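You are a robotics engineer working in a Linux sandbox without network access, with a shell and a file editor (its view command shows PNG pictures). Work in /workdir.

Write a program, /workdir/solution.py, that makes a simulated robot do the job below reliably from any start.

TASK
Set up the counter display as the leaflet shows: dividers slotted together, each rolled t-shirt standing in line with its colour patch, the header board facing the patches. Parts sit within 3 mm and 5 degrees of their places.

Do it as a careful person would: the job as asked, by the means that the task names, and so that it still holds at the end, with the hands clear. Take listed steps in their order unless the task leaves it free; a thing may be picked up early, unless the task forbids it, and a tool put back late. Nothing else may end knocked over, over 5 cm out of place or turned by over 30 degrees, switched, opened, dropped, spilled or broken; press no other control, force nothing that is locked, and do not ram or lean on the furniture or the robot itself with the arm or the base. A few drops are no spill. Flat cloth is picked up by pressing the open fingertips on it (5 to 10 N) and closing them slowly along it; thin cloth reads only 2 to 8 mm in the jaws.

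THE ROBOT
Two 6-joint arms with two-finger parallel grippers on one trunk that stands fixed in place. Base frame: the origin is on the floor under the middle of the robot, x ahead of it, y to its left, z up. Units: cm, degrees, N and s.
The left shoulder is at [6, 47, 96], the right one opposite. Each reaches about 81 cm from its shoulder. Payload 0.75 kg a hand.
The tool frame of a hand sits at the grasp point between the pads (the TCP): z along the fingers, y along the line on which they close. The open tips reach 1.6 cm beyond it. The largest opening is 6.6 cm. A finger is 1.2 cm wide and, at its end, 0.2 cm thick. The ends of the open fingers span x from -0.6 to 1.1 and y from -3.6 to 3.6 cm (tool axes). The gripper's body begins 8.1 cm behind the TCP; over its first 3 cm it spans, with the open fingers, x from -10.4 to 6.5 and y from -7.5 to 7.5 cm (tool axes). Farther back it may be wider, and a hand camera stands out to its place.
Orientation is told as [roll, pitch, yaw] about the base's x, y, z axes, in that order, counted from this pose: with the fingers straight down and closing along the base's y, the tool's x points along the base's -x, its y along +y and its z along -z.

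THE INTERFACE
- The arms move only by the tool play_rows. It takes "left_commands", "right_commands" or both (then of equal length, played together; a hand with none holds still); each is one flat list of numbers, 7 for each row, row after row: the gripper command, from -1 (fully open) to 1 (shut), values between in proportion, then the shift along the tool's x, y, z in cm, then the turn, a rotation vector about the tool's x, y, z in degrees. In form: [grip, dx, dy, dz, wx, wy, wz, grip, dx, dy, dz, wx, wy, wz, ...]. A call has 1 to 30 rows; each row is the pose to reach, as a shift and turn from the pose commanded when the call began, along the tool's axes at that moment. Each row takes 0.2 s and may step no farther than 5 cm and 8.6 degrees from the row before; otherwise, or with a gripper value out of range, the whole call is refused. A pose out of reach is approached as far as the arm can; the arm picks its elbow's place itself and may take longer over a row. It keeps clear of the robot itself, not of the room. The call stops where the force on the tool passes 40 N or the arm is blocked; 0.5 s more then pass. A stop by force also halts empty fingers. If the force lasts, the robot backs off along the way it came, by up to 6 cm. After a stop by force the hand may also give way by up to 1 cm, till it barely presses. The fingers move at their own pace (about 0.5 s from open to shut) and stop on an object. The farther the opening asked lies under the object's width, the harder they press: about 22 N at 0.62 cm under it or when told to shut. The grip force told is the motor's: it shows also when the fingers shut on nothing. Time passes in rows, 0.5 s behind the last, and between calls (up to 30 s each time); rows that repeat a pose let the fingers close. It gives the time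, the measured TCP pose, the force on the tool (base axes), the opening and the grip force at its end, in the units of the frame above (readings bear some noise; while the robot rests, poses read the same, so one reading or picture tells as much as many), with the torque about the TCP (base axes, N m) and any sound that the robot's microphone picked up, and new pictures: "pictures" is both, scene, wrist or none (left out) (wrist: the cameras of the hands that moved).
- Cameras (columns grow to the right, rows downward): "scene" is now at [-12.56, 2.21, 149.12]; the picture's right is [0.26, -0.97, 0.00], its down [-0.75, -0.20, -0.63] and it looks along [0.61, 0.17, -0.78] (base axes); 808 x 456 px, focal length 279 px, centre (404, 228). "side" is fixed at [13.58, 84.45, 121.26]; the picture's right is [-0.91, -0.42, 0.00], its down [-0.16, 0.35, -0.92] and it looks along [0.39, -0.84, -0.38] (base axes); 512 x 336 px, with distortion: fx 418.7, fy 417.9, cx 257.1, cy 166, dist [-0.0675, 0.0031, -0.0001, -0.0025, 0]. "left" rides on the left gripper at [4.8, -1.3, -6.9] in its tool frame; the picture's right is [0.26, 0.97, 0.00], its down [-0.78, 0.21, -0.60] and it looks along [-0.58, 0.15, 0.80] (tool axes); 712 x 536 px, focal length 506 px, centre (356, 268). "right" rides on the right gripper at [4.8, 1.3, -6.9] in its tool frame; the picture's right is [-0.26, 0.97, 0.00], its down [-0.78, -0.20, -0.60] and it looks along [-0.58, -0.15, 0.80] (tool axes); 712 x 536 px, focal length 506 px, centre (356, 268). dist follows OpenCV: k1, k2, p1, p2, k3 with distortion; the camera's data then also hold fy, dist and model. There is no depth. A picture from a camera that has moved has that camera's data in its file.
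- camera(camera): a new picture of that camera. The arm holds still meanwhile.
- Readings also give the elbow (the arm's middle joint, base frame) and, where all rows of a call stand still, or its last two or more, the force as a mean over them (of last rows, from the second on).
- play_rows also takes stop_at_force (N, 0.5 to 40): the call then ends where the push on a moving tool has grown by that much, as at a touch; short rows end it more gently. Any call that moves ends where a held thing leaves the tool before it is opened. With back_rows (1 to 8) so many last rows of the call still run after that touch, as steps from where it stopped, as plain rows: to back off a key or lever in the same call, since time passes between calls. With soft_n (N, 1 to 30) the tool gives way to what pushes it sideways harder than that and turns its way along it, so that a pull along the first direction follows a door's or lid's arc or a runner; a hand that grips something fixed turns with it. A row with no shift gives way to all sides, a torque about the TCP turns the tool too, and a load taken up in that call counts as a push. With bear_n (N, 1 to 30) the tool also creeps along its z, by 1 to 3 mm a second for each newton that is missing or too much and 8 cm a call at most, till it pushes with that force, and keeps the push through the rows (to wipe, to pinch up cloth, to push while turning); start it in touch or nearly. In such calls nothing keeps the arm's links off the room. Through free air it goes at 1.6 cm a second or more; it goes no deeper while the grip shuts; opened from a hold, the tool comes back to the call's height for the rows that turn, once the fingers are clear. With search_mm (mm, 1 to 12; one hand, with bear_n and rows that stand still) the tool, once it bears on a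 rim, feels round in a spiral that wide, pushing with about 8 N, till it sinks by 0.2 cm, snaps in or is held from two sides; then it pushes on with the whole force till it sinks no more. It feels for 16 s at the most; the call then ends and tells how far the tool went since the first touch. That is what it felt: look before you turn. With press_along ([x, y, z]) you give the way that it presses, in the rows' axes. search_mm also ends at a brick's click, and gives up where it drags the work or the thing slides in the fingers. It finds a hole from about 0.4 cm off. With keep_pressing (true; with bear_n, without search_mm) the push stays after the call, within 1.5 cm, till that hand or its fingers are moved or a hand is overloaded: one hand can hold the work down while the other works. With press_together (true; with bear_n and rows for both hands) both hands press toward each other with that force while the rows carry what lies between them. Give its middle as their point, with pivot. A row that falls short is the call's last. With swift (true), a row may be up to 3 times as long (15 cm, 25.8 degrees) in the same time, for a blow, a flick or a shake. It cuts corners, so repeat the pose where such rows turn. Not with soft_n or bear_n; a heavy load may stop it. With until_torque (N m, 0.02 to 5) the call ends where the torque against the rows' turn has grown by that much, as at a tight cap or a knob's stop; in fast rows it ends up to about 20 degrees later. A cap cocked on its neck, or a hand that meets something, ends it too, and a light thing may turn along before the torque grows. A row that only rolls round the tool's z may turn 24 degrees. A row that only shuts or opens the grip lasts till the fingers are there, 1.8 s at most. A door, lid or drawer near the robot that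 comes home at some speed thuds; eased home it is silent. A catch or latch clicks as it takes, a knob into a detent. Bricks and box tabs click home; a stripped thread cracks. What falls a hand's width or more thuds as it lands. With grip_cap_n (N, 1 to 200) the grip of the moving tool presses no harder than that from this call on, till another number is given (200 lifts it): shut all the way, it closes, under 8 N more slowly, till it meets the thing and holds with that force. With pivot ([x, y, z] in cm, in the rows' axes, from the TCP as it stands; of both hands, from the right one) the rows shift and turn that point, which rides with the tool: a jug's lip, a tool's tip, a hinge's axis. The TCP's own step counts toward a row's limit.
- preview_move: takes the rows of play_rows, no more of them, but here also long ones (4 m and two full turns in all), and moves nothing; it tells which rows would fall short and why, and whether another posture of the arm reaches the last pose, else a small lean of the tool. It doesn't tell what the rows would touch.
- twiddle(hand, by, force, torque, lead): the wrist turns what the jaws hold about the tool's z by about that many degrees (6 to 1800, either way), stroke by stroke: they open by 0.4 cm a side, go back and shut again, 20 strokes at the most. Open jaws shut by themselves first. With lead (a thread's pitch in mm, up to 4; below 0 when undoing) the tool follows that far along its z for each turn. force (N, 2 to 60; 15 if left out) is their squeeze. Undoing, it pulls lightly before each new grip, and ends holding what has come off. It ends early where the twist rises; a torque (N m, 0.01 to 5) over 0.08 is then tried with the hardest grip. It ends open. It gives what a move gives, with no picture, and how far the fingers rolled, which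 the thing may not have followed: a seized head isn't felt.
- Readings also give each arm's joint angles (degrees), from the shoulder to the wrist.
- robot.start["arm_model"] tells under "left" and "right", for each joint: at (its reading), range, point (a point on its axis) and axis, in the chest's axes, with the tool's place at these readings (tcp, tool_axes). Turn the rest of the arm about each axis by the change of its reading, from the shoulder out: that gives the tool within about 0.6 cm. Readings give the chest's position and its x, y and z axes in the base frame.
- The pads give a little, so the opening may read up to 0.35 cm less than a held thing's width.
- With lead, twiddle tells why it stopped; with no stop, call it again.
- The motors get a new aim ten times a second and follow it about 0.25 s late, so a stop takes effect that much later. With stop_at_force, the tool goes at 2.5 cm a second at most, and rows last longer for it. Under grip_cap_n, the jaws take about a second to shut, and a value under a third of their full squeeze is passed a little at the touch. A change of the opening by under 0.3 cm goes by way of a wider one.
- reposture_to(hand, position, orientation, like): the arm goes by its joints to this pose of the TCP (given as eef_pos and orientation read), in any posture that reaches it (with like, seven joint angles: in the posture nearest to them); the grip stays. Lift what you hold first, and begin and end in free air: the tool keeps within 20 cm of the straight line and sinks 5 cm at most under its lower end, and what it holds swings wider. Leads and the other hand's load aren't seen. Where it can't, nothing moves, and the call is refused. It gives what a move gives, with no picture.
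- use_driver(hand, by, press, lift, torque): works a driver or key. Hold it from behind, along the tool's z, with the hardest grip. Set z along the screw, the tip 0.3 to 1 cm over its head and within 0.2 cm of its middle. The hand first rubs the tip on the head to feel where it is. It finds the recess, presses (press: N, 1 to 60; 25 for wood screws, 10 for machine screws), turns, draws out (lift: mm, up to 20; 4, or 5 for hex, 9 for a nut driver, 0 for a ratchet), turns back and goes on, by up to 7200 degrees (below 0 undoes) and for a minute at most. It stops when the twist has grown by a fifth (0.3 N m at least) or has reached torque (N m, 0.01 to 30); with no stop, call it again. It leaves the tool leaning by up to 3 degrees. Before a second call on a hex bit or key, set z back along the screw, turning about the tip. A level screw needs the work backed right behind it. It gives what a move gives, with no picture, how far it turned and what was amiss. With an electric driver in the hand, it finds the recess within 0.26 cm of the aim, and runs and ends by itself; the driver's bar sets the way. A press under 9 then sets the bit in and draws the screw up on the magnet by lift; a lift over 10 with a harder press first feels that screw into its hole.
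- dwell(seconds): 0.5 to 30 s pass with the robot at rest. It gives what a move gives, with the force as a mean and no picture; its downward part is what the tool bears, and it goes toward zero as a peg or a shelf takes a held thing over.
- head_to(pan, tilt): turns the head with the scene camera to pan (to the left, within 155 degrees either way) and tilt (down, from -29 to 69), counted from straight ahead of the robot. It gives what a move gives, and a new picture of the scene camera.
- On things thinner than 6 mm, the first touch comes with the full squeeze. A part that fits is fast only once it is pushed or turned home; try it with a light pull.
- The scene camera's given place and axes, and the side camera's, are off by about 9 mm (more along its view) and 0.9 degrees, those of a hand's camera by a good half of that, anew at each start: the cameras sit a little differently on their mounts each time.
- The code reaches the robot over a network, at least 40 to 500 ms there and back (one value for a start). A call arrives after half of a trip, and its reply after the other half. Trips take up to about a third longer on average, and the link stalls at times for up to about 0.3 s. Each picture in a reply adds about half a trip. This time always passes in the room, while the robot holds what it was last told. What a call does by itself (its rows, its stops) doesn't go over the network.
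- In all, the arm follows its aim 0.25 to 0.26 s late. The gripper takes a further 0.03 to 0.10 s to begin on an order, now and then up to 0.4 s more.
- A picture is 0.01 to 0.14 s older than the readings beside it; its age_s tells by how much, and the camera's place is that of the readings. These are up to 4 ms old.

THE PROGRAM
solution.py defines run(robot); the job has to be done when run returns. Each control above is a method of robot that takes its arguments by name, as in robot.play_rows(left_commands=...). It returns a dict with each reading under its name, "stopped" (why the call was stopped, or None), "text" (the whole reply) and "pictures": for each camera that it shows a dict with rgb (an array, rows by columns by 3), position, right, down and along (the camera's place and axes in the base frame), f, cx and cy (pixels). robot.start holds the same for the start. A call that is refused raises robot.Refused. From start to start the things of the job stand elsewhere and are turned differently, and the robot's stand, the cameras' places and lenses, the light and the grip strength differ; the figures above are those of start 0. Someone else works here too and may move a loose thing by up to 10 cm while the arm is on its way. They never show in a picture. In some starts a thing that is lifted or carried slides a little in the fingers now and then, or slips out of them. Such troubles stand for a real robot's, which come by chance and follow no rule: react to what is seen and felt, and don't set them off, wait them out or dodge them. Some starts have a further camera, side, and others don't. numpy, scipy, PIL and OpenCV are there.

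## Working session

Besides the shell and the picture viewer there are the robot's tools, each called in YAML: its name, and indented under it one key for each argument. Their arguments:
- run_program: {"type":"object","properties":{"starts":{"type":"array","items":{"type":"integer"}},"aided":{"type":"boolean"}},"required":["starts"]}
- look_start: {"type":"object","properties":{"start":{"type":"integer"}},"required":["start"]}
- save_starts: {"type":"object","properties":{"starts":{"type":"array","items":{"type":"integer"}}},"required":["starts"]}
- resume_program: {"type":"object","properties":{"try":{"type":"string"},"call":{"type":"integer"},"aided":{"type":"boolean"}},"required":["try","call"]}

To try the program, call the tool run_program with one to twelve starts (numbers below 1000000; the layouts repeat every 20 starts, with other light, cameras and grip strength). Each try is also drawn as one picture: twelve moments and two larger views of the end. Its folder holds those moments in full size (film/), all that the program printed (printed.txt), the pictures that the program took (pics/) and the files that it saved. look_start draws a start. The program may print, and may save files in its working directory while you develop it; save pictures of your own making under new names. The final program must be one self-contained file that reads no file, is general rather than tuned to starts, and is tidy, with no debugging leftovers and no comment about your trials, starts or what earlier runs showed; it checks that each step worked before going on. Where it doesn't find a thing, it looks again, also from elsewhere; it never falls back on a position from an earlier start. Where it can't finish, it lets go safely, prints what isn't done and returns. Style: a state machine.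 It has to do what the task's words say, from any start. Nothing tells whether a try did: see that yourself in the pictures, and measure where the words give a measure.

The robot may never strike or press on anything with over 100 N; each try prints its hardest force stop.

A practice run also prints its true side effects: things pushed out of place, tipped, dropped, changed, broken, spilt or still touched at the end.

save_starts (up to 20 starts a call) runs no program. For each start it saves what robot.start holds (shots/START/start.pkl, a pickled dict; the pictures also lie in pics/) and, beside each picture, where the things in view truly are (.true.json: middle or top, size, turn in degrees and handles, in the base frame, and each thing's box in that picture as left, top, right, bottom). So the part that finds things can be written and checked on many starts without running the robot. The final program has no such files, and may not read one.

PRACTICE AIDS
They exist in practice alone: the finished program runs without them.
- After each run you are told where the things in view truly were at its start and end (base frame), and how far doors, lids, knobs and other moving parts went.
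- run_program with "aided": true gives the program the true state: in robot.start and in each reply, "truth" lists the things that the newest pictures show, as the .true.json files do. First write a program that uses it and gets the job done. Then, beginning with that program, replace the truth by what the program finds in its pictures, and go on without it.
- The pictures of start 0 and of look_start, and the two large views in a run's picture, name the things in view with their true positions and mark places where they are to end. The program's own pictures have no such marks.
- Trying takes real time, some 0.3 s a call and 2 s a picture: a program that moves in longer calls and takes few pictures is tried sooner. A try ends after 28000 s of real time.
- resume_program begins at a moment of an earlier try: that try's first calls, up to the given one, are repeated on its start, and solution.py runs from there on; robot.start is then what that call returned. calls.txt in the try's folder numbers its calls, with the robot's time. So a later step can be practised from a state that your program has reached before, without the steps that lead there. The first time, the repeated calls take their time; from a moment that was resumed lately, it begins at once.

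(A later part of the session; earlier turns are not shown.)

View /workdir/runs/013_start47/film.png

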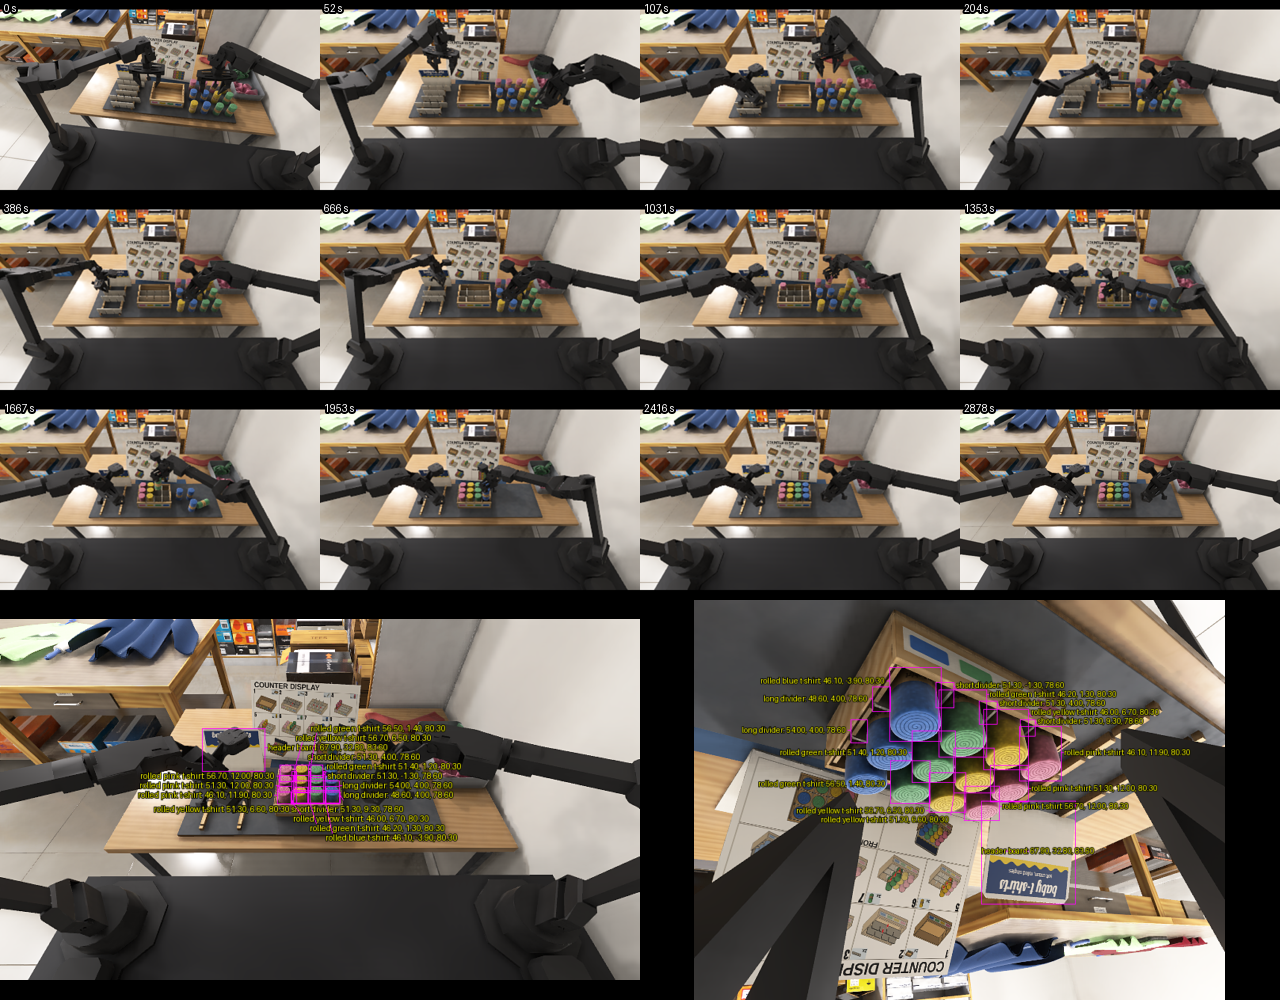

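```bash
cd /workdir; for s in 48 50 51; do echo == $s; grep -A60 "plan.*he" runs/013_start$s/trace.txt | grep -v "^.*check\|end " | awk '/placed/{print; exit} {print}' | tail -n +8 | cut -c1-170; done
```

```text
== 48
519  look 519 l cam 0.01 he*:0.87/38 [0.00 -0.03 0.01 0.29 -0.01 -0.16] 0.3s
520   settle [-0.10 0.04 0.84 -0.72 -0.42 -0.22] [-0.11 -0.75 0.24 0.59 0.32 -0.32] [-1.00 1.00 1.00 1.00 -1.00 -1.00]
521   settle [0.06 -0.07 0.73 -0.35 -0.31 -0.20] [-0.01 -0.09 -1.02 -0.04 0.50 0.59] [-1.00 -1.00 1.00 1.00 1.00 -1.00]
522   settle [0.19 -0.06 0.13 -0.26 -0.07 0.27] [-0.01 0.28 -0.63 0.15 -0.12 0.29] [-0.25 -1.00 -1.00 -1.00 1.00 1.00]
523   settle [0.13 -0.05 0.60 -0.41 -0.55 0.09] [-0.02 -0.20 -0.52 0.17 -0.00 0.08] [-0.27 1.00 -1.00 1.00 -1.00 1.00]
524   settle [0.09 -0.02 0.10 -0.15 -0.18 0.04] [-0.02 0.12 -0.34 0.08 -0.01 -0.00] [-0.51 -1.00 -1.00 1.00 -0.08 1.00]
526  look 526 r cam 0.01 tr:0.89/594 he*:0.89/122 [0.08 0.00 0.11 0.10 -0.08 0.08] 0.8s
526 down 4.67 True lag -0.51 part [0.00 0.04 -0.57 0.31 -0.03 -0.06] tray [51.94 4.01 75.01] 0.48 w 0.19
528  look 528 r cam 0.00 tr:0.91/594 he*:0.95/112 [-0.01 -0.02 0.04 -0.00 -0.13 -0.11] 0.8s
528 down 3.17 True lag -0.26 part [0.04 0.00 -0.28 0.11 0.01 -0.05] tray [51.94 4.00 75.01] 0.47 w 0.19
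530  look 530 r cam 0.00 tr:0.90/594 he*:0.95/99 [-0.00 -0.03 -0.01 0.08 0.11 -0.08] 0.8s
530 down 1.50 True lag 0.04 part [0.02 -0.03 -0.01 0.23 -0.15 -0.13] tray [51.95 4.00 75.01] 0.45 w 0.19
532  look 532 r cam 0.00 tr:0.91/594 he*:0.95/94 [-0.01 -0.05 0.05 0.16 -0.18 -0.13] 0.7s
532 down -0.05 True lag -0.04 part [0.05 0.02 -0.08 -0.15 0.14 0.06] tray [51.94 4.00 75.01] 0.45 w 0.19
532 seat [0.05 0.02 -0.00] -0.09
532 seat [0.05 0.02 -0.00] -0.09
532 seat [0.05 0.02 -0.00] -0.09
532 seat [0.05 0.02 -0.00] -0.09
536  look 536 r cam 0.00 tr:0.91/594 he:0.92/123 [0.02 0.04 0.05 0.17 -0.13 -0.65] 0.8s
536  look 535 l cam 0.01 he:0.97/92 [0.13 0.01 -0.03 0.23 -0.12 0.82] 0.3s
536 placed header board [True True] [0.21 0.36] [0.20 0.08 -0.10 0.25 -0.11 0.23]
== 50
482   settle [-0.09 -0.04 0.18 -0.13 -0.05 -0.24] [0.03 -0.13 -0.04 0.10 0.22 -0.05] [0.65 1.00 1.00 1.00 1.00 0.71]
483   settle [0.02 -0.05 0.25 -0.04 -0.20 -0.04] [0.04 -0.00 -0.45 -0.12 0.13 0.23] [0.68 -1.00 -0.98 1.00 1.00 -1.00]
484   settle [0.05 -0.04 0.09 -0.26 -0.12 0.16] [-0.00 -0.08 0.13 0.27 -0.26 -0.16] [0.98 -0.12 -1.00 -1.00 1.00 1.00]
486  look 486 r cam 0.00 tr:0.93/608 sh:0.62/13 he*:0.91/116 [-0.02 -0.03 -0.06 0.07 0.17 -0.07] 0.8s
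486 down 4.67 True lag 0.68 part [0.27 -0.00 0.59 0.11 -0.48 -0.09] tray [52.07 4.18 74.91] 0.27 w 0.20
488  look 488 r cam 0.00 tr:0.93/608 sh:0.62/13 he*:0.95/104 [0.02 0.01 0.09 -0.02 -0.29 0.06] 0.8s
488 down 3.17 True lag -0.03 part [0.06 -0.06 -0.10 -0.31 -0.17 -0.01] tray [52.05 4.19 74.91] 0.27 w 0.20
490  look 490 r cam 0.00 tr:0.93/608 he*:0.97/101 [0.04 0.01 -0.02 0.10 -0.07 0.13] 0.9s
490 down 1.50 True lag 0.14 part [0.05 0.06 0.10 0.06 -0.19 -0.09] tray [52.04 4.20 74.91] 0.29 w 0.20
492  look 492 r cam 0.00 tr:0.93/608 he*:0.97/97 t-0:0.59/32 [0.04 0.01 -0.03 0.02 0.13 0.08] 0.7s
492 down -0.05 True lag 0.33 part [0.14 0.09 0.22 0.21 -0.57 -0.19] tray [52.05 4.19 74.91] 0.29 w 0.20
492 seat [0.14 0.09 0.00] 0.28
494  look 494 r cam 0.00 tr:0.93/608 he*:0.97/95 [-0.02 0.02 0.02 0.05 0.01 0.13] 0.7s
494 seat [0.09 -0.00 -0.00] 0.02
494 seat [0.09 -0.00 -0.00] 0.02
494 seat [0.09 -0.00 -0.00] 0.02
498  look 498 r cam 0.00 tr:0.92/608 he:0.95/124 [0.03 0.01 0.03 -0.02 0.27 -0.28] 0.6s
498  look 497 l cam 0.01 he:0.96/132 [0.07 0.03 -0.02 0.11 -0.10 0.29] 0.3s
498 placed header board [True True] [0.19 0.18] [0.19 0.03 -0.04 -0.13 -0.12 -0.03]
== 51
537   settle [-0.19 0.10 -0.05 0.10 0.32 0.18] [-0.01 -0.72 1.41 0.13 -0.32 -0.25] [-1.00 1.00 -1.00 1.00 1.00 -0.87]
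538   settle [-0.03 -0.02 0.42 -0.23 -0.24 -0.09] [0.00 -0.27 -0.16 0.10 0.15 0.06] [-0.30 -1.00 1.00 1.00 -1.00 -1.00]
539   settle [-0.01 0.03 0.03 -0.00 -0.06 0.07] [-0.01 -0.20 0.32 0.04 -0.14 -0.14] [0.01 -1.00 -1.00 1.00 1.00 1.00]
541  look 541 r cam 0.00 tr:0.93/591 he*:0.93/109 [0.37 -0.02 -0.26 0.04 1.40 -0.19] 0.9s
541 down 4.67 True lag 0.40 part [0.05 0.11 0.22 0.93 -0.24 0.10] tray [51.17 4.19 75.31] 0.14 w 0.19
543  look 543 r cam 0.00 tr:0.93/591 he*:0.91/109 [0.52 -0.01 -0.55 -0.03 2.72 -0.33] 0.7s
543 down 3.17 True lag 1.86 part [0.29 0.16 1.65 1.03 -0.36 0.64] tray [51.18 4.19 75.31] 0.13 w 0.19
544 SETBACK header board at (7.8, 0.0) in the tray the part catches on its way in
545 carry -> align t=2250 w 0.19
546  look 546 r cam 0.00 tr:0.94/597 he*:0.93/163 [0.01 0.00 -0.13 -0.07 1.13 0.22] 0.6s
547  look 547 l cam 0.01 he*:0.77/13 [0.02 -0.05 -0.00 -0.00 0.00 -0.06] [-0.03 0.02 0.10 0.17 -0.00 -0.27] 0.3s
548   settle [-0.01 -0.02 -0.32 0.03 0.15 0.05] [0.03 0.17 0.29 0.13 -0.19 -0.27] [-1.00 1.00 1.00 1.00 -1.00 -1.00]
549   settle [-0.00 -0.03 -0.08 0.04 -0.00 -0.13] [0.03 0.19 -0.23 -0.07 0.11 0.01] [0.70 1.00 1.00 1.00 -1.00 -1.00]
551  look 551 r cam 0.00 tr:0.92/592 he*:0.87/111 [0.35 -0.03 -0.27 0.04 1.18 -0.07] 0.8s
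551 down 4.67 True lag 0.86 part [0.04 -0.02 0.72 0.50 -0.52 -0.07] tray [51.20 4.16 75.31] 0.07 w 0.19
552 SETBACK header board at (7.8, 0.0) in the tray the part catches on its way in
553 carry -> align t=2276 w 0.19
554  look 554 r cam 0.00 tr:0.93/598 he*:0.90/168 [-0.01 -0.02 -0.25 0.46 0.39 0.39] 1.0s
555  look 555 l cam 0.03 he*:0.85/13 [0.01 -0.06 0.00 -0.00 0.00 -0.04] [-0.08 -0.05 0.18 -0.04 0.02 -0.04] 0.3s
556   settle [0.05 0.08 0.07 0.02 -0.06 0.11] [-0.07 -0.10 0.05 -0.03 -0.04 0.01] [-1.00 1.00 1.00 1.00 -1.00 -1.00]
558  look 558 r cam 0.00 tr:0.92/592 he*:0.95/111 [0.15 0.01 -0.10 -0.07 0.39 0.01] 0.8s
558 down 4.67 True lag 0.32 part [0.08 0.03 0.24 0.18 -0.38 0.10] tray [51.19 4.14 75.31] 0.04 w 0.19
560  look 560 r cam 0.00 tr:0.93/592 he*:0.95/100 [0.01 -0.02 0.05 0.01 -0.33 -0.08] 0.7s
560 down 3.17 True lag 0.13 part [0.00 -0.09 0.05 -0.39 -0.17 0.10] tray [51.18 4.16 75.31] 0.04 w 0.19
562  look 562 r cam 0.00 tr:0.93/592 he*:0.94/94 t-0:0.59/29 [-0.07 0.02 -0.01 -0.04 -0.21 0.10] 0.7s
562 down 1.50 True lag 0.22 part [0.06 -0.07 0.13 -0.17 -0.44 -0.05] tray [51.18 4.17 75.31] 0.03 w 0.19
564  look 564 r cam 0.00 tr:0.93/592 he*:0.91/89 [-0.04 0.03 0.02 -0.04 -0.14 0.10] 0.8s
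564 down -0.05 True lag 0.27 part [0.13 -0.06 0.18 -0.22 -0.47 0.02] tray [51.17 4.17 75.31] 0.04 w 0.19
564 seat [0.13 -0.06 0.00] 0.22
566  look 566 r cam 0.00 tr:0.94/592 he*:0.99/87 [0.09 -0.04 0.00 0.06 0.12 -0.16] 0.7s
566 seat [-0.04 -0.10 -0.00] -0.07
566 seat [-0.04 -0.10 -0.00] -0.07
566 seat [-0.04 -0.10 -0.00] -0.07
570  look 570 r cam 0.00 tr:0.95/592 he:0.97/117 [-0.02 0.01 -0.02 0.04 0.34 0.04] 0.7s
570  look 569 l cam 0.01 he:0.92/49 [-0.01 0.02 -0.00 0.07 0.09 0.06] 0.3s
570 placed header board [True True] [0.15 0.61] [-0.06 -0.06 -0.14 -0.01 0.59 0.11]
```

```bash
cd /workdir; cat dev/st.py; cat dev/kin.py; cat dev/sub.py
```

```text
"""Helpers: a saved state of a run with the current code, and the run's views."""
import sys,glob,time; sys.path.insert(0,'/workdir/dev')
from replay import *
g=load(); globals().update({k:v for k,v in g.items() if not k.startswith('__')}); G=g
def state(d,call=None):
    fs=sorted(glob.glob(d+'/st/*.pkl')); f=[f for f in fs if call is None or int(f[-7:-4])<=call][-1]
    job,s=g['_load'](f,None)
    for p in job.places:
        if not hasattr(p,'aim'): p.aim=p.T
    if hasattr(job,'ground'): job.planner.ground=job.ground
    for a in job.arms: a.forearm=forearm_shape()
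    return job
def views(d,job,lo,hi=10**6):
    fk=Fake(d); out=[]
    for (i,c) in sorted(fk.files):
        if lo<=i<=hi and c in('left','right'):
            r=fk.reply(i)
            for a in job.arms: a.read(r)
            v=View(r['pictures'][c],job.arms[c=='right'],job.arms); v.call=i; out.append(v)
    return out
"""Runs the job on a flawless kinematic robot, without pictures, from the survey of a recorded run."""
import sys,glob,time; sys.path.insert(0,'/workdir/dev')
from replay import *
from scipy.spatial.transform import Rotation
def sim(d,tweak=None,quiet=False):
    g=load(); G=type('G',(),g)
    start=pickle.load(open(d+'/log.pkl','rb'))[0]
    f=sorted(glob.glob(d+'/st/*.pkl'))[0]
    src=open(d+'/solution.py').read(); og=load(src=d+'/solution.py'); old,_=og['_load'](f,None)
    class R:
        class Refused(Exception): pass
        def __init__(s):
            s.start=start; s.a={n:g['Arm'](n,start) for n in ('left','right')}; s.cmd={n:a.chain(a.q)[0] for n,a in s.a.items()}; s.t=0; s.qs=[]; s.w={'left':6.6,'right':6.6}
        def rep(s):
            r={'stopped':None,'text':'','time_s':s.t,'pictures':{n:start['pictures'][n] for n in s.a}}
            for n,a in s.a.items():
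                T=a.chain(a.q)[0]; r[n+'_eef_pos']=T[:3,3]; r[n+'_orientation']=Rotation.from_matrix(T[:3,:3]@g['FINGERS_DOWN']).as_euler('xyz',degrees=True)
                r[n+'_joint angles']=np.insert(np.degrees(a.q),2,0); r[n+'_width']=s.w[n]
            return r
        def play_rows(s,pictures=None,**k):
            (n,rows),=k.items(); n=n.split('_')[0]; a=s.a[n]; rows=np.reshape(rows,(-1,7)); assert len(rows)<=30
            dd=np.diff(np.vstack([np.zeros(7),rows]),axis=0); assert np.linalg.norm(dd[:,1:4],axis=1).max()<5 and np.linalg.norm(dd[:,4:],axis=1).max()<8.6
            for r in rows:
                T=s.cmd[n]@g['step'](np.r_[r[1:4],np.radians(r[4:])]); q=a.solve(T,a.q); s.qs.append(np.r_[np.degrees(q),np.degrees(np.abs(q-a.q).max()),np.linalg.norm(g['gap'](T,a.chain(q)[0])),len(g['_LOG'])]); a.q=q
            s.cmd[n]=T; s.t+=0.2*len(rows)+0.8; s.w[n]=max((1-r[0])*3.3,g['thickness'](job.part.kind)-0.1 if job.part else 0); return s.rep()
    r=R(); job=g['Job'](g['_Rec'](r))
    g['Driver'].lead=lambda s,q,h:s.arm.chain(q)[0]
    g['World'].absorb=lambda s,v,first=(),**k:{t:(1,200) for t in s.things}
    g['World'].support=lambda s,v,t:(1,200)
    for a,o in zip(job.arms,old.arms): a.base.T,a.offsets.angles,a.mount.T=o.base.T,o.offsets.angles,o.mount.T; job.drivers[a].command=r.cmd[a.name]; job.drivers[a].anchored=True
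    job.tray.T=old.tray.T; job.planner.ground=getattr(old,'ground',None) if hasattr(old,'ground') else old.planner.ground
    for o in old.world.things[1:]:
        t=g['Thing'](o.kind,o.T); t.column=o.column; job.world.add(t,g['standing'](t.kind))
    if tweak: tweak(g,job)
    t0=time.process_time(); job.run(job.choose); q=np.array(r.qs)
    if not quiet: print('\n'.join(l[:200] for l in g['_OUT'] if '== plan' in l or 'SETB' in l or 'STAND' in l))
    print(d,'left',len(job.empty(job.places,1)),'moves',sum('== plan' in l for l in g['_OUT']),'t %.0f cpu %.0f'%(r.t,time.process_time()-t0),'\n min',q.min(0)[:6].round(),'at',q[q.argmin(0)[:6],-1],'\n max',q.max(0)[:8].round(1),'at',q[q.argmax(0)[:8],-1],flush=True)
    return g,job
if __name__=='__main__':
    for d in sys.argv[1:]: sim('runs/'+d,quiet=len(sys.argv)>2)
A,B,C,D,E,F,G=['/workdir/src/'+n for n in 'a_geometry.py b_arm.py c_vision.py d_motion.py e_plan.py f_scout.py g_job.py'.split()]
Z='/workdir/src/z_debug.py'
def sub(f,a,b,n=1):
    s=open(f).read(); assert s.count(a)>=1,(f,a); open(f,'w').write(s.replace(a,b) if n==0 else s.replace(a,b,n))
def between(f,a,b,new):
    s=open(f).read(); i=s.index(a); j=s.index(b,i+1) if b else len(s); open(f,'w').write(s[:i]+new+s[j:])
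```

```bash
cd /workdir; grep -n "SETBACK\|DROP\|found\|placed\|inspected" runs/013_start52/trace.txt | tail -n +18 | cut -c1-190 | tail -50
```

```text
70: 26 found t-shirt [41.54 -37.30 75.00] 0.00 [-0.01 0.00 1.00] 0.98 200 2
76: 31 DROP at row 3 [-2.64 0.32 -5.33]
78: 32 SETBACK long divider at (2.4, 0.0) in the tray dropped on purpose
118: 62 found long divider [44.38 32.52 75.87] 2.14 [-0.01 0.10 1.00] 0.89 2301 None
143: 84 placed long divider [True True] [0.06 0.23] [0.01 0.06 -0.00 -0.04 -0.17 -0.15]
166:107 placed long divider [True True] [0.06 0.51] [0.06 -0.05 -0.02 0.01 -0.51 0.02]
193:118 inspected [[0.08 0.34] [0.08 0.27]]
217:140 placed short divider [True True] [0.13 0.35] [0.03 -0.13 -0.04 -0.30 -0.05 -0.18]
222:146 DROP at row 0 [-0.26 0.03 -0.97]
224:147 SETBACK short divider at (-0.2, 0.0) in the tray dropped on purpose
262:177 found short divider [49.24 32.53 74.92] -0.43 [-0.00 0.01 1.00] 0.85 1873 None
288:201 placed short divider [True True] [0.11 0.21] [-0.05 0.09 -0.03 -0.08 0.11 0.17]
292:206 DROP at row 2 [-2.24 0.14 -4.63]
294:207 SETBACK short divider at (-0.2, -5.3) in the tray dropped on purpose
317:229 placed short divider [True True] [0.07 0.49] [-0.01 0.03 -0.06 -0.20 0.05 -0.45]
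343:242 inspected [[0.05 1.02] [0.09 0.21] [0.04 0.47]]
355:257 placed t-shirt [True True] [0.13 0.21] [-0.04 -0.11 0.01 0.18 0.11 -0.01]
373:275 placed t-shirt [True True] [0.07 0.34] [0.01 -0.10 0.01 -0.32 -0.10 0.14]
384:291 placed t-shirt [True True] [0.07 0.25] [0.07 0.03 0.01 0.24 0.06 -0.06]
404:310 placed t-shirt [True True] [0.03 0.77] [0.08 -0.03 0.00 -0.33 -0.70 0.11]
423:328 placed t-shirt [True True] [0.15 0.18] [0.14 -0.05 0.00 -0.15 0.09 0.05]
443:347 placed t-shirt [True True] [0.11 0.23] [0.11 -0.04 -0.02 -0.23 -0.04 0.12]
461:366 placed t-shirt [True True] [0.09 0.13] [0.09 0.00 0.01 0.12 -0.05 -0.12]
479:384 placed t-shirt [True True] [0.10 0.12] [0.05 -0.10 0.00 -0.01 -0.12 -0.08]
497:403 placed t-shirt [True True] [0.06 0.29] [0.05 0.01 -0.01 0.28 0.08 -0.15]
515:419 placed t-shirt [True True] [0.11 0.33] [0.04 0.08 0.01 -0.12 0.31 0.09]
533:438 placed t-shirt [True True] [0.18 0.14] [0.17 0.05 -0.01 0.12 0.07 0.01]
537:442 DROP at row 13 [-13.54 -0.43 -2.27]
539:443 SETBACK t-shirt at (5.1, -7.9) in the tray dropped on purpose
586:484 SETBACK t-shirt at (5.1, -7.9) in the tray the part does not get over its place
590:487 SETBACK t-shirt at (5.1, -7.9) in the tray this grip no longer suits the place
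609:509 SETBACK t-shirt at (5.1, -7.9) in the tray the part does not get over its place
618:518 SETBACK t-shirt at (5.1, -7.9) in the tray the part does not get over its place
627:527 SETBACK t-shirt at (5.1, -7.9) in the tray the part does not get over its place
```

View /workdir/runs/013_start52/film.png

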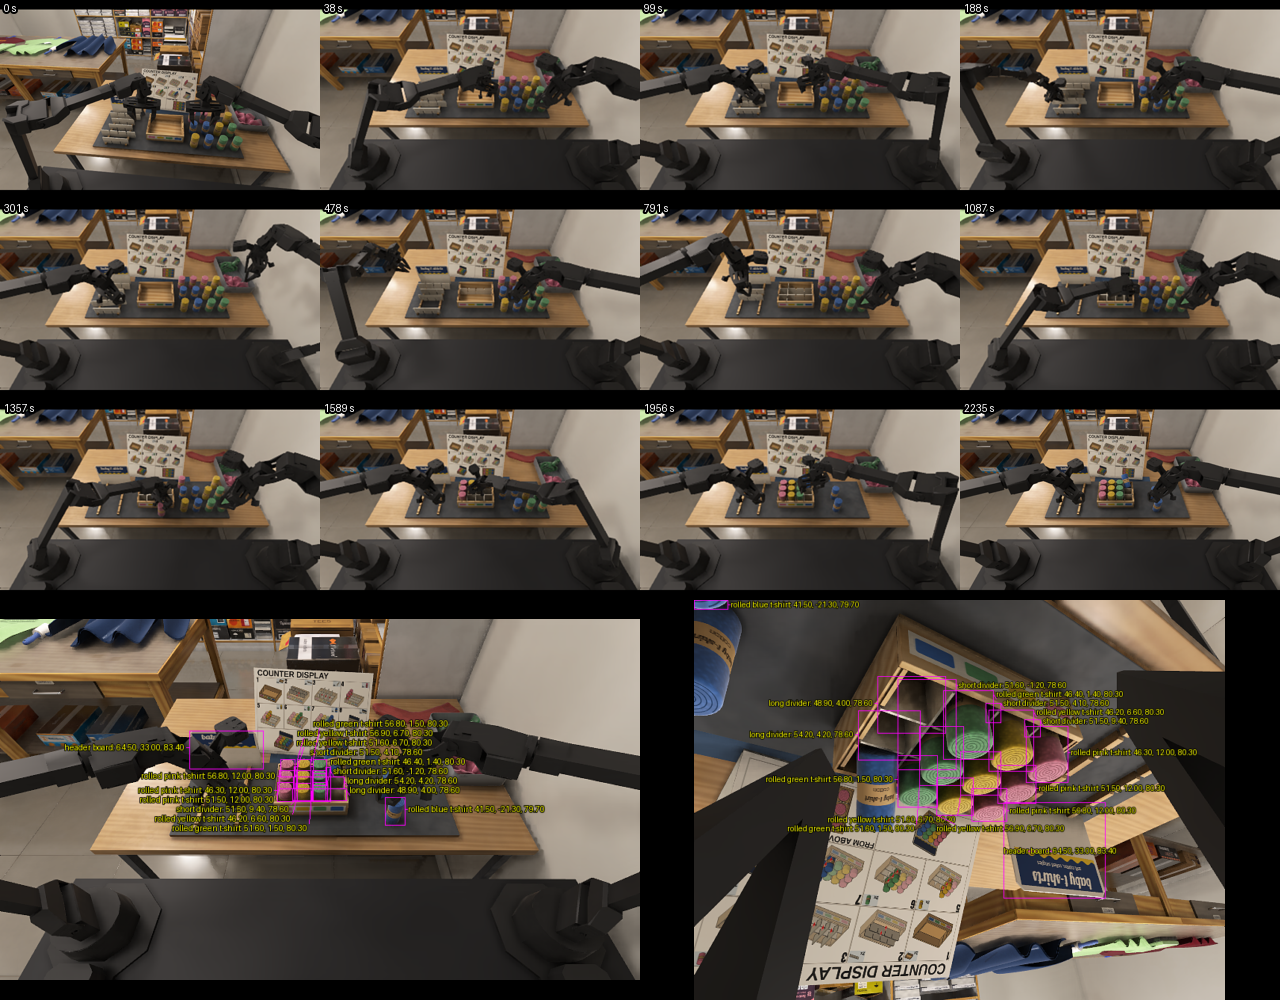

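```bash
cd /workdir; sed -n 537,600p runs/013_start52/trace.txt | grep -v " look\|check" | cut -c1-200; echo; grep -n "SETBACK\|DROP\|found\|STOPPED\|plan" runs/013_start45/trace.txt | tail -n +19 | cut -c1-170 | tail -40
```

```text
442 DROP at row 13 [-13.54 -0.43 -2.27]
443 STOPPED dropped on purpose
443 SETBACK t-shirt at (5.1, -7.9) in the tray dropped on purpose
443 recover -> search t=1857 w 0.00
449 STAND BY right 58 moved
471 search -> choose t=2012 w 6.60
471 == plan right t-3 [51.56 -21.74 74.99] -> [56.72 -4.42 75.59] cost 4.10 tilt 28 grip [-0.25 0.00 8.21] yaw [70.00 49.65] str [45.51 56.95] q 31 94 36 40; 53 51 10 48;
473   settle [-0.10 -0.04 -0.02 -0.07 -0.16 0.12] [0.03 -0.18 0.38 0.06 -0.27 -0.28] [1.00 1.00 -1.00 1.00 -1.00 -1.00]
476 carry -> align t=2062 w 4.22
479   settle [-0.15 -0.72 -2.89 -2.15 2.32 -0.40] [-0.32 1.82 1.07 -0.29 0.25 0.13] [1.00 1.00 1.00 -1.00 -1.00 -1.00]
480   settle [-0.08 -0.49 -2.05 -1.27 1.64 -0.09] [-0.32 1.31 0.80 0.17 -0.01 -0.29] [-1.00 1.00 1.00 -1.00 1.00 1.00]
481   settle [-0.15 -0.45 -1.75 -1.48 1.21 0.04] [-0.14 0.94 0.95 -0.31 -0.01 -0.19] [-1.00 1.00 1.00 1.00 -0.25 -1.00]
482   settle [-0.16 -0.28 -1.70 -1.37 1.25 0.00] [-0.02 1.24 0.31 -0.31 0.28 0.02] [-1.00 1.00 1.00 -1.00 -0.29 -1.00]
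483   settle [-0.13 -0.15 -1.51 -1.14 1.15 -0.17] [0.05 1.31 -0.11 -0.33 0.38 0.31] [-0.58 1.00 1.00 -1.00 1.00 0.59]
484 SETBACK t-shirt at (5.1, -7.9) in the tray the part does not get over its place
485 carry -> align t=2086 w 4.19
487 SETBACK t-shirt at (5.1, -7.9) in the tray this grip no longer suits the place
487 carry -> put_back t=2089 w 4.19
488   settle [0.58 0.61 1.03 1.05 -1.49 0.17] [0.20 -0.50 -1.13 0.31 -0.16 -0.10] [0.20 1.00 1.00 1.00 -1.00 -1.00]
489   settle [-0.05 0.19 0.10 0.33 -0.07 0.10] [0.11 -0.13 0.06 0.30 -0.13 -0.12] [1.00 -1.00 -1.00 1.00 -1.00 -1.00]
490   settle [0.12 0.08 0.13 0.24 -0.35 -0.04] [-0.01 -0.10 -0.06 0.07 -0.26 -0.02] [1.00 -1.00 1.00 1.00 -1.00 -1.00]
491   settle [0.09 0.02 0.14 0.08 -0.18 -0.02] [-0.02 -0.07 -0.16 -0.01 0.02 0.00] [-0.20 -1.00 -1.00 1.00 -1.00 -0.43]
495 put_back -> choose t=2114 w 6.60
495 == plan right t-3 [51.41 -22.08 74.97] -> [56.78 -4.38 75.59] cost 4.15 tilt 28 grip [-0.25 0.00 8.21] yaw [69.96 49.86] str [45.52 57.02] q 31 94 35 41; 53 51 10 48;
497   settle [0.09 0.16 0.50 0.18 -0.44 -0.07] [0.15 -0.52 -0.10 -0.12 0.02 0.35] [1.00 1.00 -1.00 1.00 -1.00 -1.00]
498   settle [-0.06 0.05 -0.07 0.01 0.19 -0.26] [0.09 0.04 0.07 -0.00 -0.08 0.36] [1.00 -1.00 -1.00 -1.00 0.57 1.00]

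72: 26 == plan left lo [43.70 32.73 75.34] -> [53.87 3.72 75.97] cost 3.72 tilt 25 grip [-0.00 2.69 4.12] yaw [-90.14 -90.09] str [38.28 57.99] q 26 113 36 46; 60 45 23 6
76: 31 DROP at row 3 [-2.47 0.14 -5.33]
77: 32 STOPPED dropped on purpose
78: 32 SETBACK long divider at (2.4, 0.0) in the tray dropped on purpose
118: 63 found long divider [43.71 32.82 75.40] -0.19 [-0.01 0.01 1.00] 0.89 2037 None
120: 63 == plan left lo [43.71 32.82 75.40] -> [53.87 3.72 75.97] cost 3.75 tilt 25 grip [-0.00 -2.69 4.12] yaw [-90.19 -90.18] str [38.15 58.01] q 26 113 37 46; 60 45 23
142: 83 == plan left lo [59.35 32.73 75.31] -> [48.60 3.73 75.97] cost 17.31 tilt 45 grip [-0.00 7.07 4.99] yaw [-90.20 -90.15] str [54.26 48.36] q 54 64 46 76; 43 85 60 
193:117 == plan left sh [38.48 32.76 75.33] -> [51.26 9.02 75.97] cost 2.22 tilt 10 grip [0.00 -0.60 4.14] yaw [-90.14 -0.14] str [34.92 57.25] q 20 121 15 38; 56 50 -8 6
218:141 == plan left sh [48.92 32.75 75.32] -> [51.24 3.73 75.97] cost 3.63 tilt 15 grip [0.00 4.49 4.14] yaw [-90.12 -0.12] str [43.62 56.24] q 32 99 19 50; 54 55 -14 63
241:164 == plan left sh [54.13 32.75 75.31] -> [51.22 -1.57 75.97] cost 5.96 tilt 25 grip [-0.00 4.19 4.12] yaw [-90.10 -0.14] str [48.54 58.59] q 41 85 30 58; 62 41 -23 
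292:201 == plan right t-0 [61.41 -29.44 75.35] -> [38.50 0.00 75.37] cost 0.21 tilt 4 grip [0.22 0.00 7.42] yaw [40.00 50.00] str [57.15 56.32] q 53 50 2 72; 50 54 0 70;
304:217 == plan left t-0 [38.56 0.12 75.37] -> [56.54 11.66 75.97] cost 1.98 tilt 16 grip [-0.01 0.00 8.24] yaw [-50.00 -30.13] str [52.15 56.90] q 41 73 -3 52; 51 52 -2 
325:238 == plan right t-0 [61.41 -21.62 75.34] -> [38.50 0.00 75.37] cost 0.41 tilt 12 grip [0.06 0.00 7.44] yaw [30.00 60.00] str [57.01 53.38] q 53 51 2 63; 44 68 2 55;
336:254 == plan left t-0 [38.48 -0.01 75.39] -> [51.24 11.67 75.97] cost 1.19 tilt 8 grip [0.14 0.00 8.23] yaw [-49.91 -30.11] str [55.21 55.60] q 47 60 -2 66; 47 58 -2 6
356:273 == plan right t-0 [61.41 -13.81 75.35] -> [45.94 11.69 75.97] cost 6.92 tilt 40 grip [-0.48 0.00 8.14] yaw [70.00 49.86] str [54.76 57.80] q 51 62 42 45; 58 46 -7
359:278 DROP at row 6 [-6.90 -0.49 -7.97]
360:279 STOPPED dropped on purpose
361:279 SETBACK t-shirt at (-5.5, 7.9) in the tray dropped on purpose
396:308 found t-shirt [61.28 -13.84 75.38] 0.00 [-0.00 0.01 1.00] 0.91 1034 0
398:308 == plan right t-0 [61.28 -13.84 75.38] -> [45.95 11.69 75.97] cost 6.91 tilt 40 grip [-0.48 0.00 8.14] yaw [70.00 49.78] str [54.59 57.80] q 50 63 42 44; 58 46 -7
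417:326 == plan left t-1 [41.39 -13.77 75.40] -> [56.52 6.35 75.97] cost 6.50 tilt 36 grip [-0.40 0.00 8.17] yaw [-60.00 -80.14] str [58.36 56.74] q 60 42 0 43; 54 52 33 
421:332 DROP at row 13 [-1.53 13.16 -11.57]
422:333 STOPPED dropped on purpose
423:333 SETBACK t-shirt at (5.1, 2.6) in the tray dropped on purpose
459:363 == plan right t-1 [61.39 -37.26 75.34] -> [38.50 0.00 75.37] cost 0.05 tilt 4 grip [0.22 0.00 7.42] yaw [10.00 50.00] str [55.18 56.29] q 48 60 1 67; 51 54 0 70;
470:380 == plan left t-1 [38.61 0.15 75.37] -> [56.54 6.36 75.97] cost 5.76 tilt 28 grip [-0.25 0.00 8.21] yaw [-19.97 -70.11] str [49.88 57.40] q 39 81 -28 44; 54 49 19 
490:400 == plan right t-1 [51.38 -29.41 75.36] -> [51.23 6.38 75.97] cost 6.93 tilt 36 grip [-0.40 0.00 8.17] yaw [70.00 49.86] str [41.61 57.85] q 28 104 52 40; 58 45 1 
509:421 == plan right t-2 [51.38 -37.23 75.34] -> [56.52 1.07 75.97] cost 6.10 tilt 36 grip [-0.40 0.00 8.17] yaw [60.00 49.94] str [39.21 57.68] q 25 110 55 38; 57 47 8 
527:440 == plan right t-2 [41.37 -29.39 75.37] -> [51.23 1.05 75.97] cost 4.33 tilt 28 grip [-0.25 0.00 8.21] yaw [80.00 39.88] str [34.81 56.60] q 16 121 44 38; 52 53 -4
530:445 STOPPED stopped in row 11 (right hand): the held thing left the tool; the commanded pose is now the measured one
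531:445 SETBACK t-shirt at (-0.2, -2.6) in the tray stopped in row 11 (right hand): the held thing left the tool; the commanded pose is now the measured one
565:474 found t-shirt [41.23 -29.29 75.37] -0.00 [0.00 0.00 1.00] 0.98 617 2
567:474 == plan right t-2 [41.23 -29.29 75.37] -> [51.21 1.07 75.97] cost 4.31 tilt 28 grip [-0.25 0.00 8.21] yaw [80.00 39.76] str [34.76 56.60] q 16 121 44 38; 52 53 -5
579:489 SETBACK t-shirt at (-0.2, -2.6) in the tray the part catches on its way in
588:499 SETBACK t-shirt at (-0.2, -2.6) in the tray the part catches on its way in
598:510 SETBACK t-shirt at (-0.2, -2.6) in the tray the part catches on its way in
607:520 SETBACK t-shirt at (-0.2, -2.6) in the tray the part catches on its way in
616:530 SETBACK t-shirt at (-0.2, -2.6) in the tray the part catches on its way in
```

```bash
cd /workdir; python tmp/mont.py tmp/m.png 3 0.6 0 runs/013_start52/ov/44[5-9].jpg runs/013_start52/ov/45[0-9].jpg runs/013_start52/ov/46[0-2].jpg 2>&1 | tail -1; ls runs/013_start52/ov | sed -n '/^44[3-9]\|^4[5-7]/p' | tr '\n' ' '; cat tmp/mont.py; cat dev/fall2.py | head -30
```

```text
447.jpg 448.jpg 450.jpg 451.jpg 452.jpg 453.jpg 454.jpg 455.jpg 457.jpg 458.jpg 460.jpg 461.jpg 462.jpg 463.jpg 464.jpg 465.jpg 466.jpg 467.jpg 469.jpg 470.jpg 472.jpg 477.jpg 478.jpg import sys,cv2,numpy as np,os
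# mont.py out cols scale rot files...
out=sys.argv[1]; cols=int(sys.argv[2]); sc=float(sys.argv[3]); rot=int(sys.argv[4])
ims=[]
for f in sys.argv[5:]:
    im=cv2.imread(f)
    if rot: im=cv2.rotate(im,cv2.ROTATE_180)
    im=cv2.resize(im,None,fx=sc,fy=sc,interpolation=cv2.INTER_AREA if sc<1 else cv2.INTER_CUBIC)
    cv2.putText(im,os.path.basename(f)[:-4],(5,16),0,.55,(0,0,255),2)
    ims.append(im)
H=max(i.shape[0] for i in ims);W=max(i.shape[1] for i in ims)
ims=[cv2.copyMakeBorder(i,0,H-i.shape[0],0,W-i.shape[1],0) for i in ims]
while len(ims)%cols: ims.append(np.zeros_like(ims[0]))
cv2.imwrite(out,np.vstack([np.hstack(ims[i:i+cols]) for i in range(0,len(ims),cols)]))
"""Takes single parts out of the found things and looks for them as upset parts."""
import sys; sys.path.insert(0,'/workdir/dev')
from st import *
def setup(name):
    d='runs/'+name; job=state(d); w=job.world
    L=open(d+'/trace.txt').read().split('\n'); first=max(int(l.split()[0]) for l in L if 'SETBACK' in l)
    V=views(d,job,first+1)
    for a in job.arms: a.forearm=forearm_shape()
    w.things=[job.tray]; job.scout.places=sum(leaflet(),[])
    for v in V: w.absorb(v,[job.tray])
    for k,T,c in pickle.load(open('tmp/things_%s.pkl'%name,'rb'))[1:]:
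        t=Thing(k,T); t.column=c; w.add(t,standing(k))
    return job,w,V
```

```bash
cd /workdir; python tmp/mont.py tmp/m.png 3 0.62 0 runs/013_start52/ov/{447,448,450,451,460,461,462,463,466}.jpg;  python tmp/mont.py tmp/m2.png 3 0.62 0 $(ls runs/013_start45/ov/*.jpg | awk -F/ '{n=substr($NF,1,3)+0; if(n>=336 && n<=362) print}' | sed -n '1p;2p;3p;4p;11p;12p;13p;14p;17p')
```

```text
(no output)
```

View /workdir/tmp/m.png

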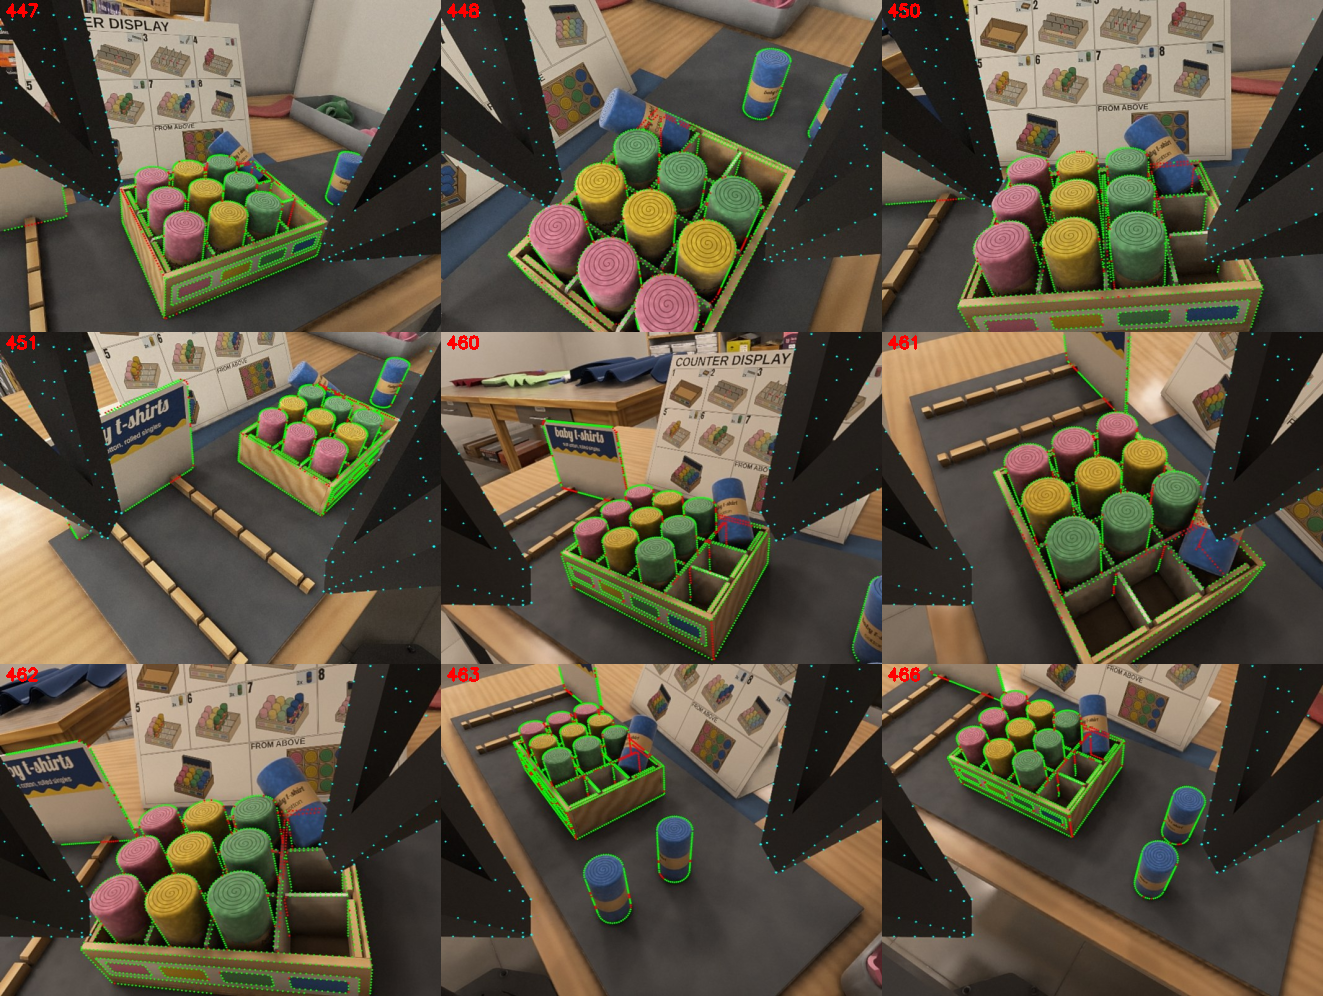

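View /workdir/tmp/m2.png

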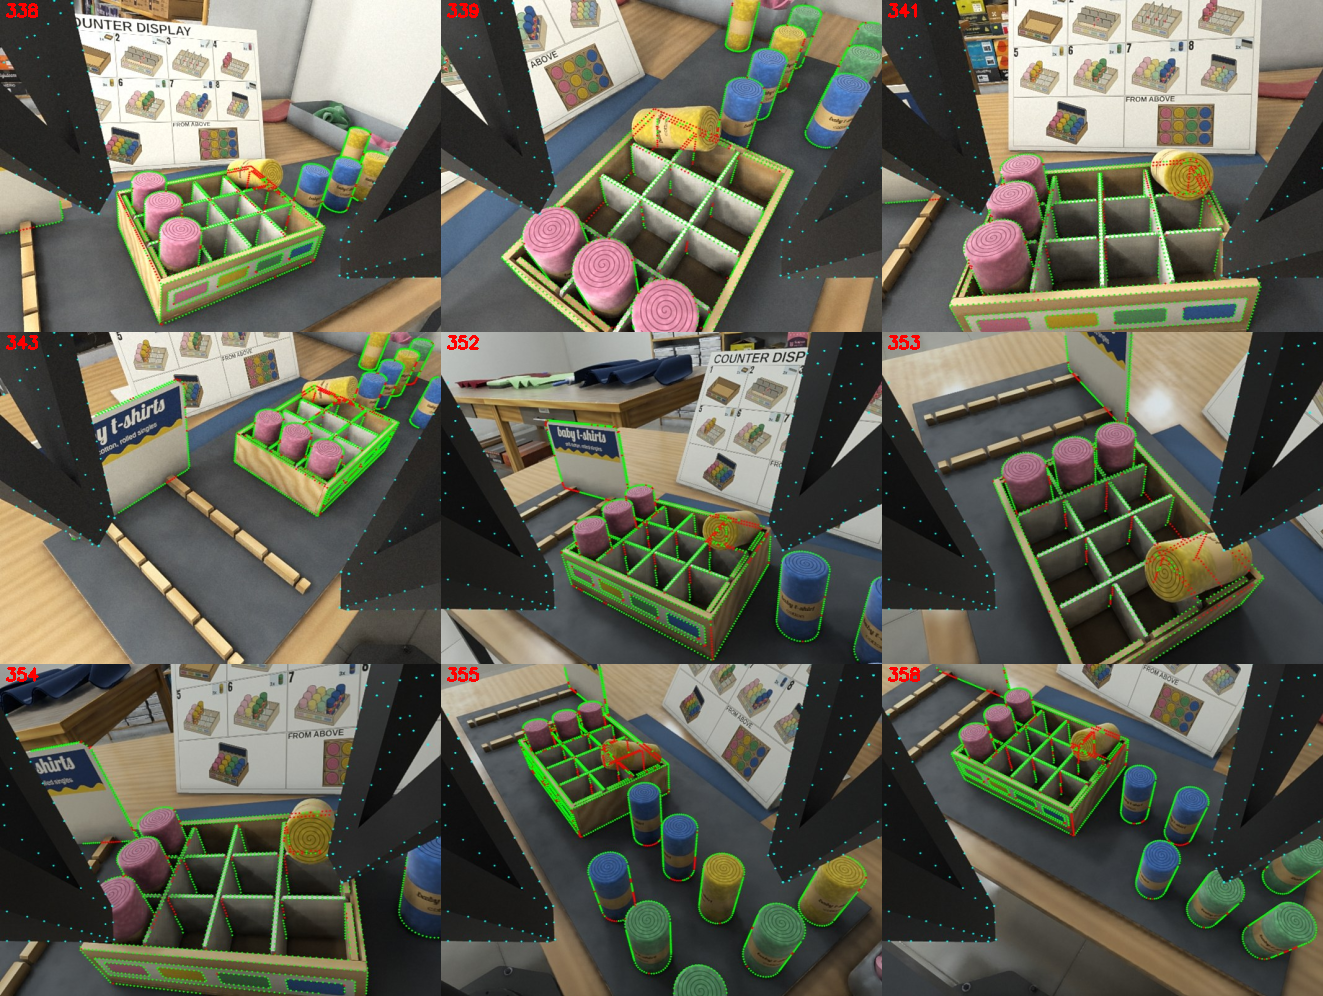

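```bash
cd /workdir; cat tmp/slips.py | head -30; grep -H "left the tool\|slipped out" runs/*/trace.txt | grep SETBACK | cut -c1-150; ls -d runs/*/ | wc -l; ls runs | cut -d_ -f1 | uniq -c | tr '\n' ' '
```

```text
import pickle,sys,re,glob,os,numpy as np
for d in sorted(glob.glob('runs/0*')):
    if not os.path.exists(d+'/log.pkl') or d.startswith('runs/011'): continue
    o=pickle.load(open(d+'/log.pkl','rb'))
    if len(o)!=2: continue
    start,log=o
    if len(log[0])!=3: continue
    for i,(nm,k,r) in enumerate(log):
        if r.get('stopped'):
            h='left' if 'left_commands' in k else 'right'
            print(d,i+1,r['stopped'][:70],log[i-1][2].get(h+'_eef_pos'),r.get(h+'_eef_pos'),log[i-1][2].get(h+'_width'))
    print(d,len(log))
runs/010_start37/trace.txt:391 SETBACK t-shirt at (5.1, -7.9) in the tray stopped in row 8 (right hand): the held thing left the tool; the commanded p
runs/010_start44/trace.txt:419 SETBACK header board at (7.8, 0.0) in the tray stopped in row 5 (left hand): the held thing left the tool; the commande
runs/013_start45/trace.txt:445 SETBACK t-shirt at (-0.2, -2.6) in the tray stopped in row 11 (right hand): the held thing left the tool; the commanded
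runs/013_start48/trace.txt:452 SETBACK t-shirt at (-5.5, -7.9) in the tray stopped in row 17 (right hand): the held thing left the tool; the commanded
runs/013_start49/trace.txt:493 SETBACK t-shirt at (-0.2, -7.9) in the tray stopped in row 10 (right hand): the held thing left the tool; the commanded
47
      1 002       1 003       1 004       2 005       4 006       1 007       4 008      12 009       8 010       4 011       1 012       8 013 
```

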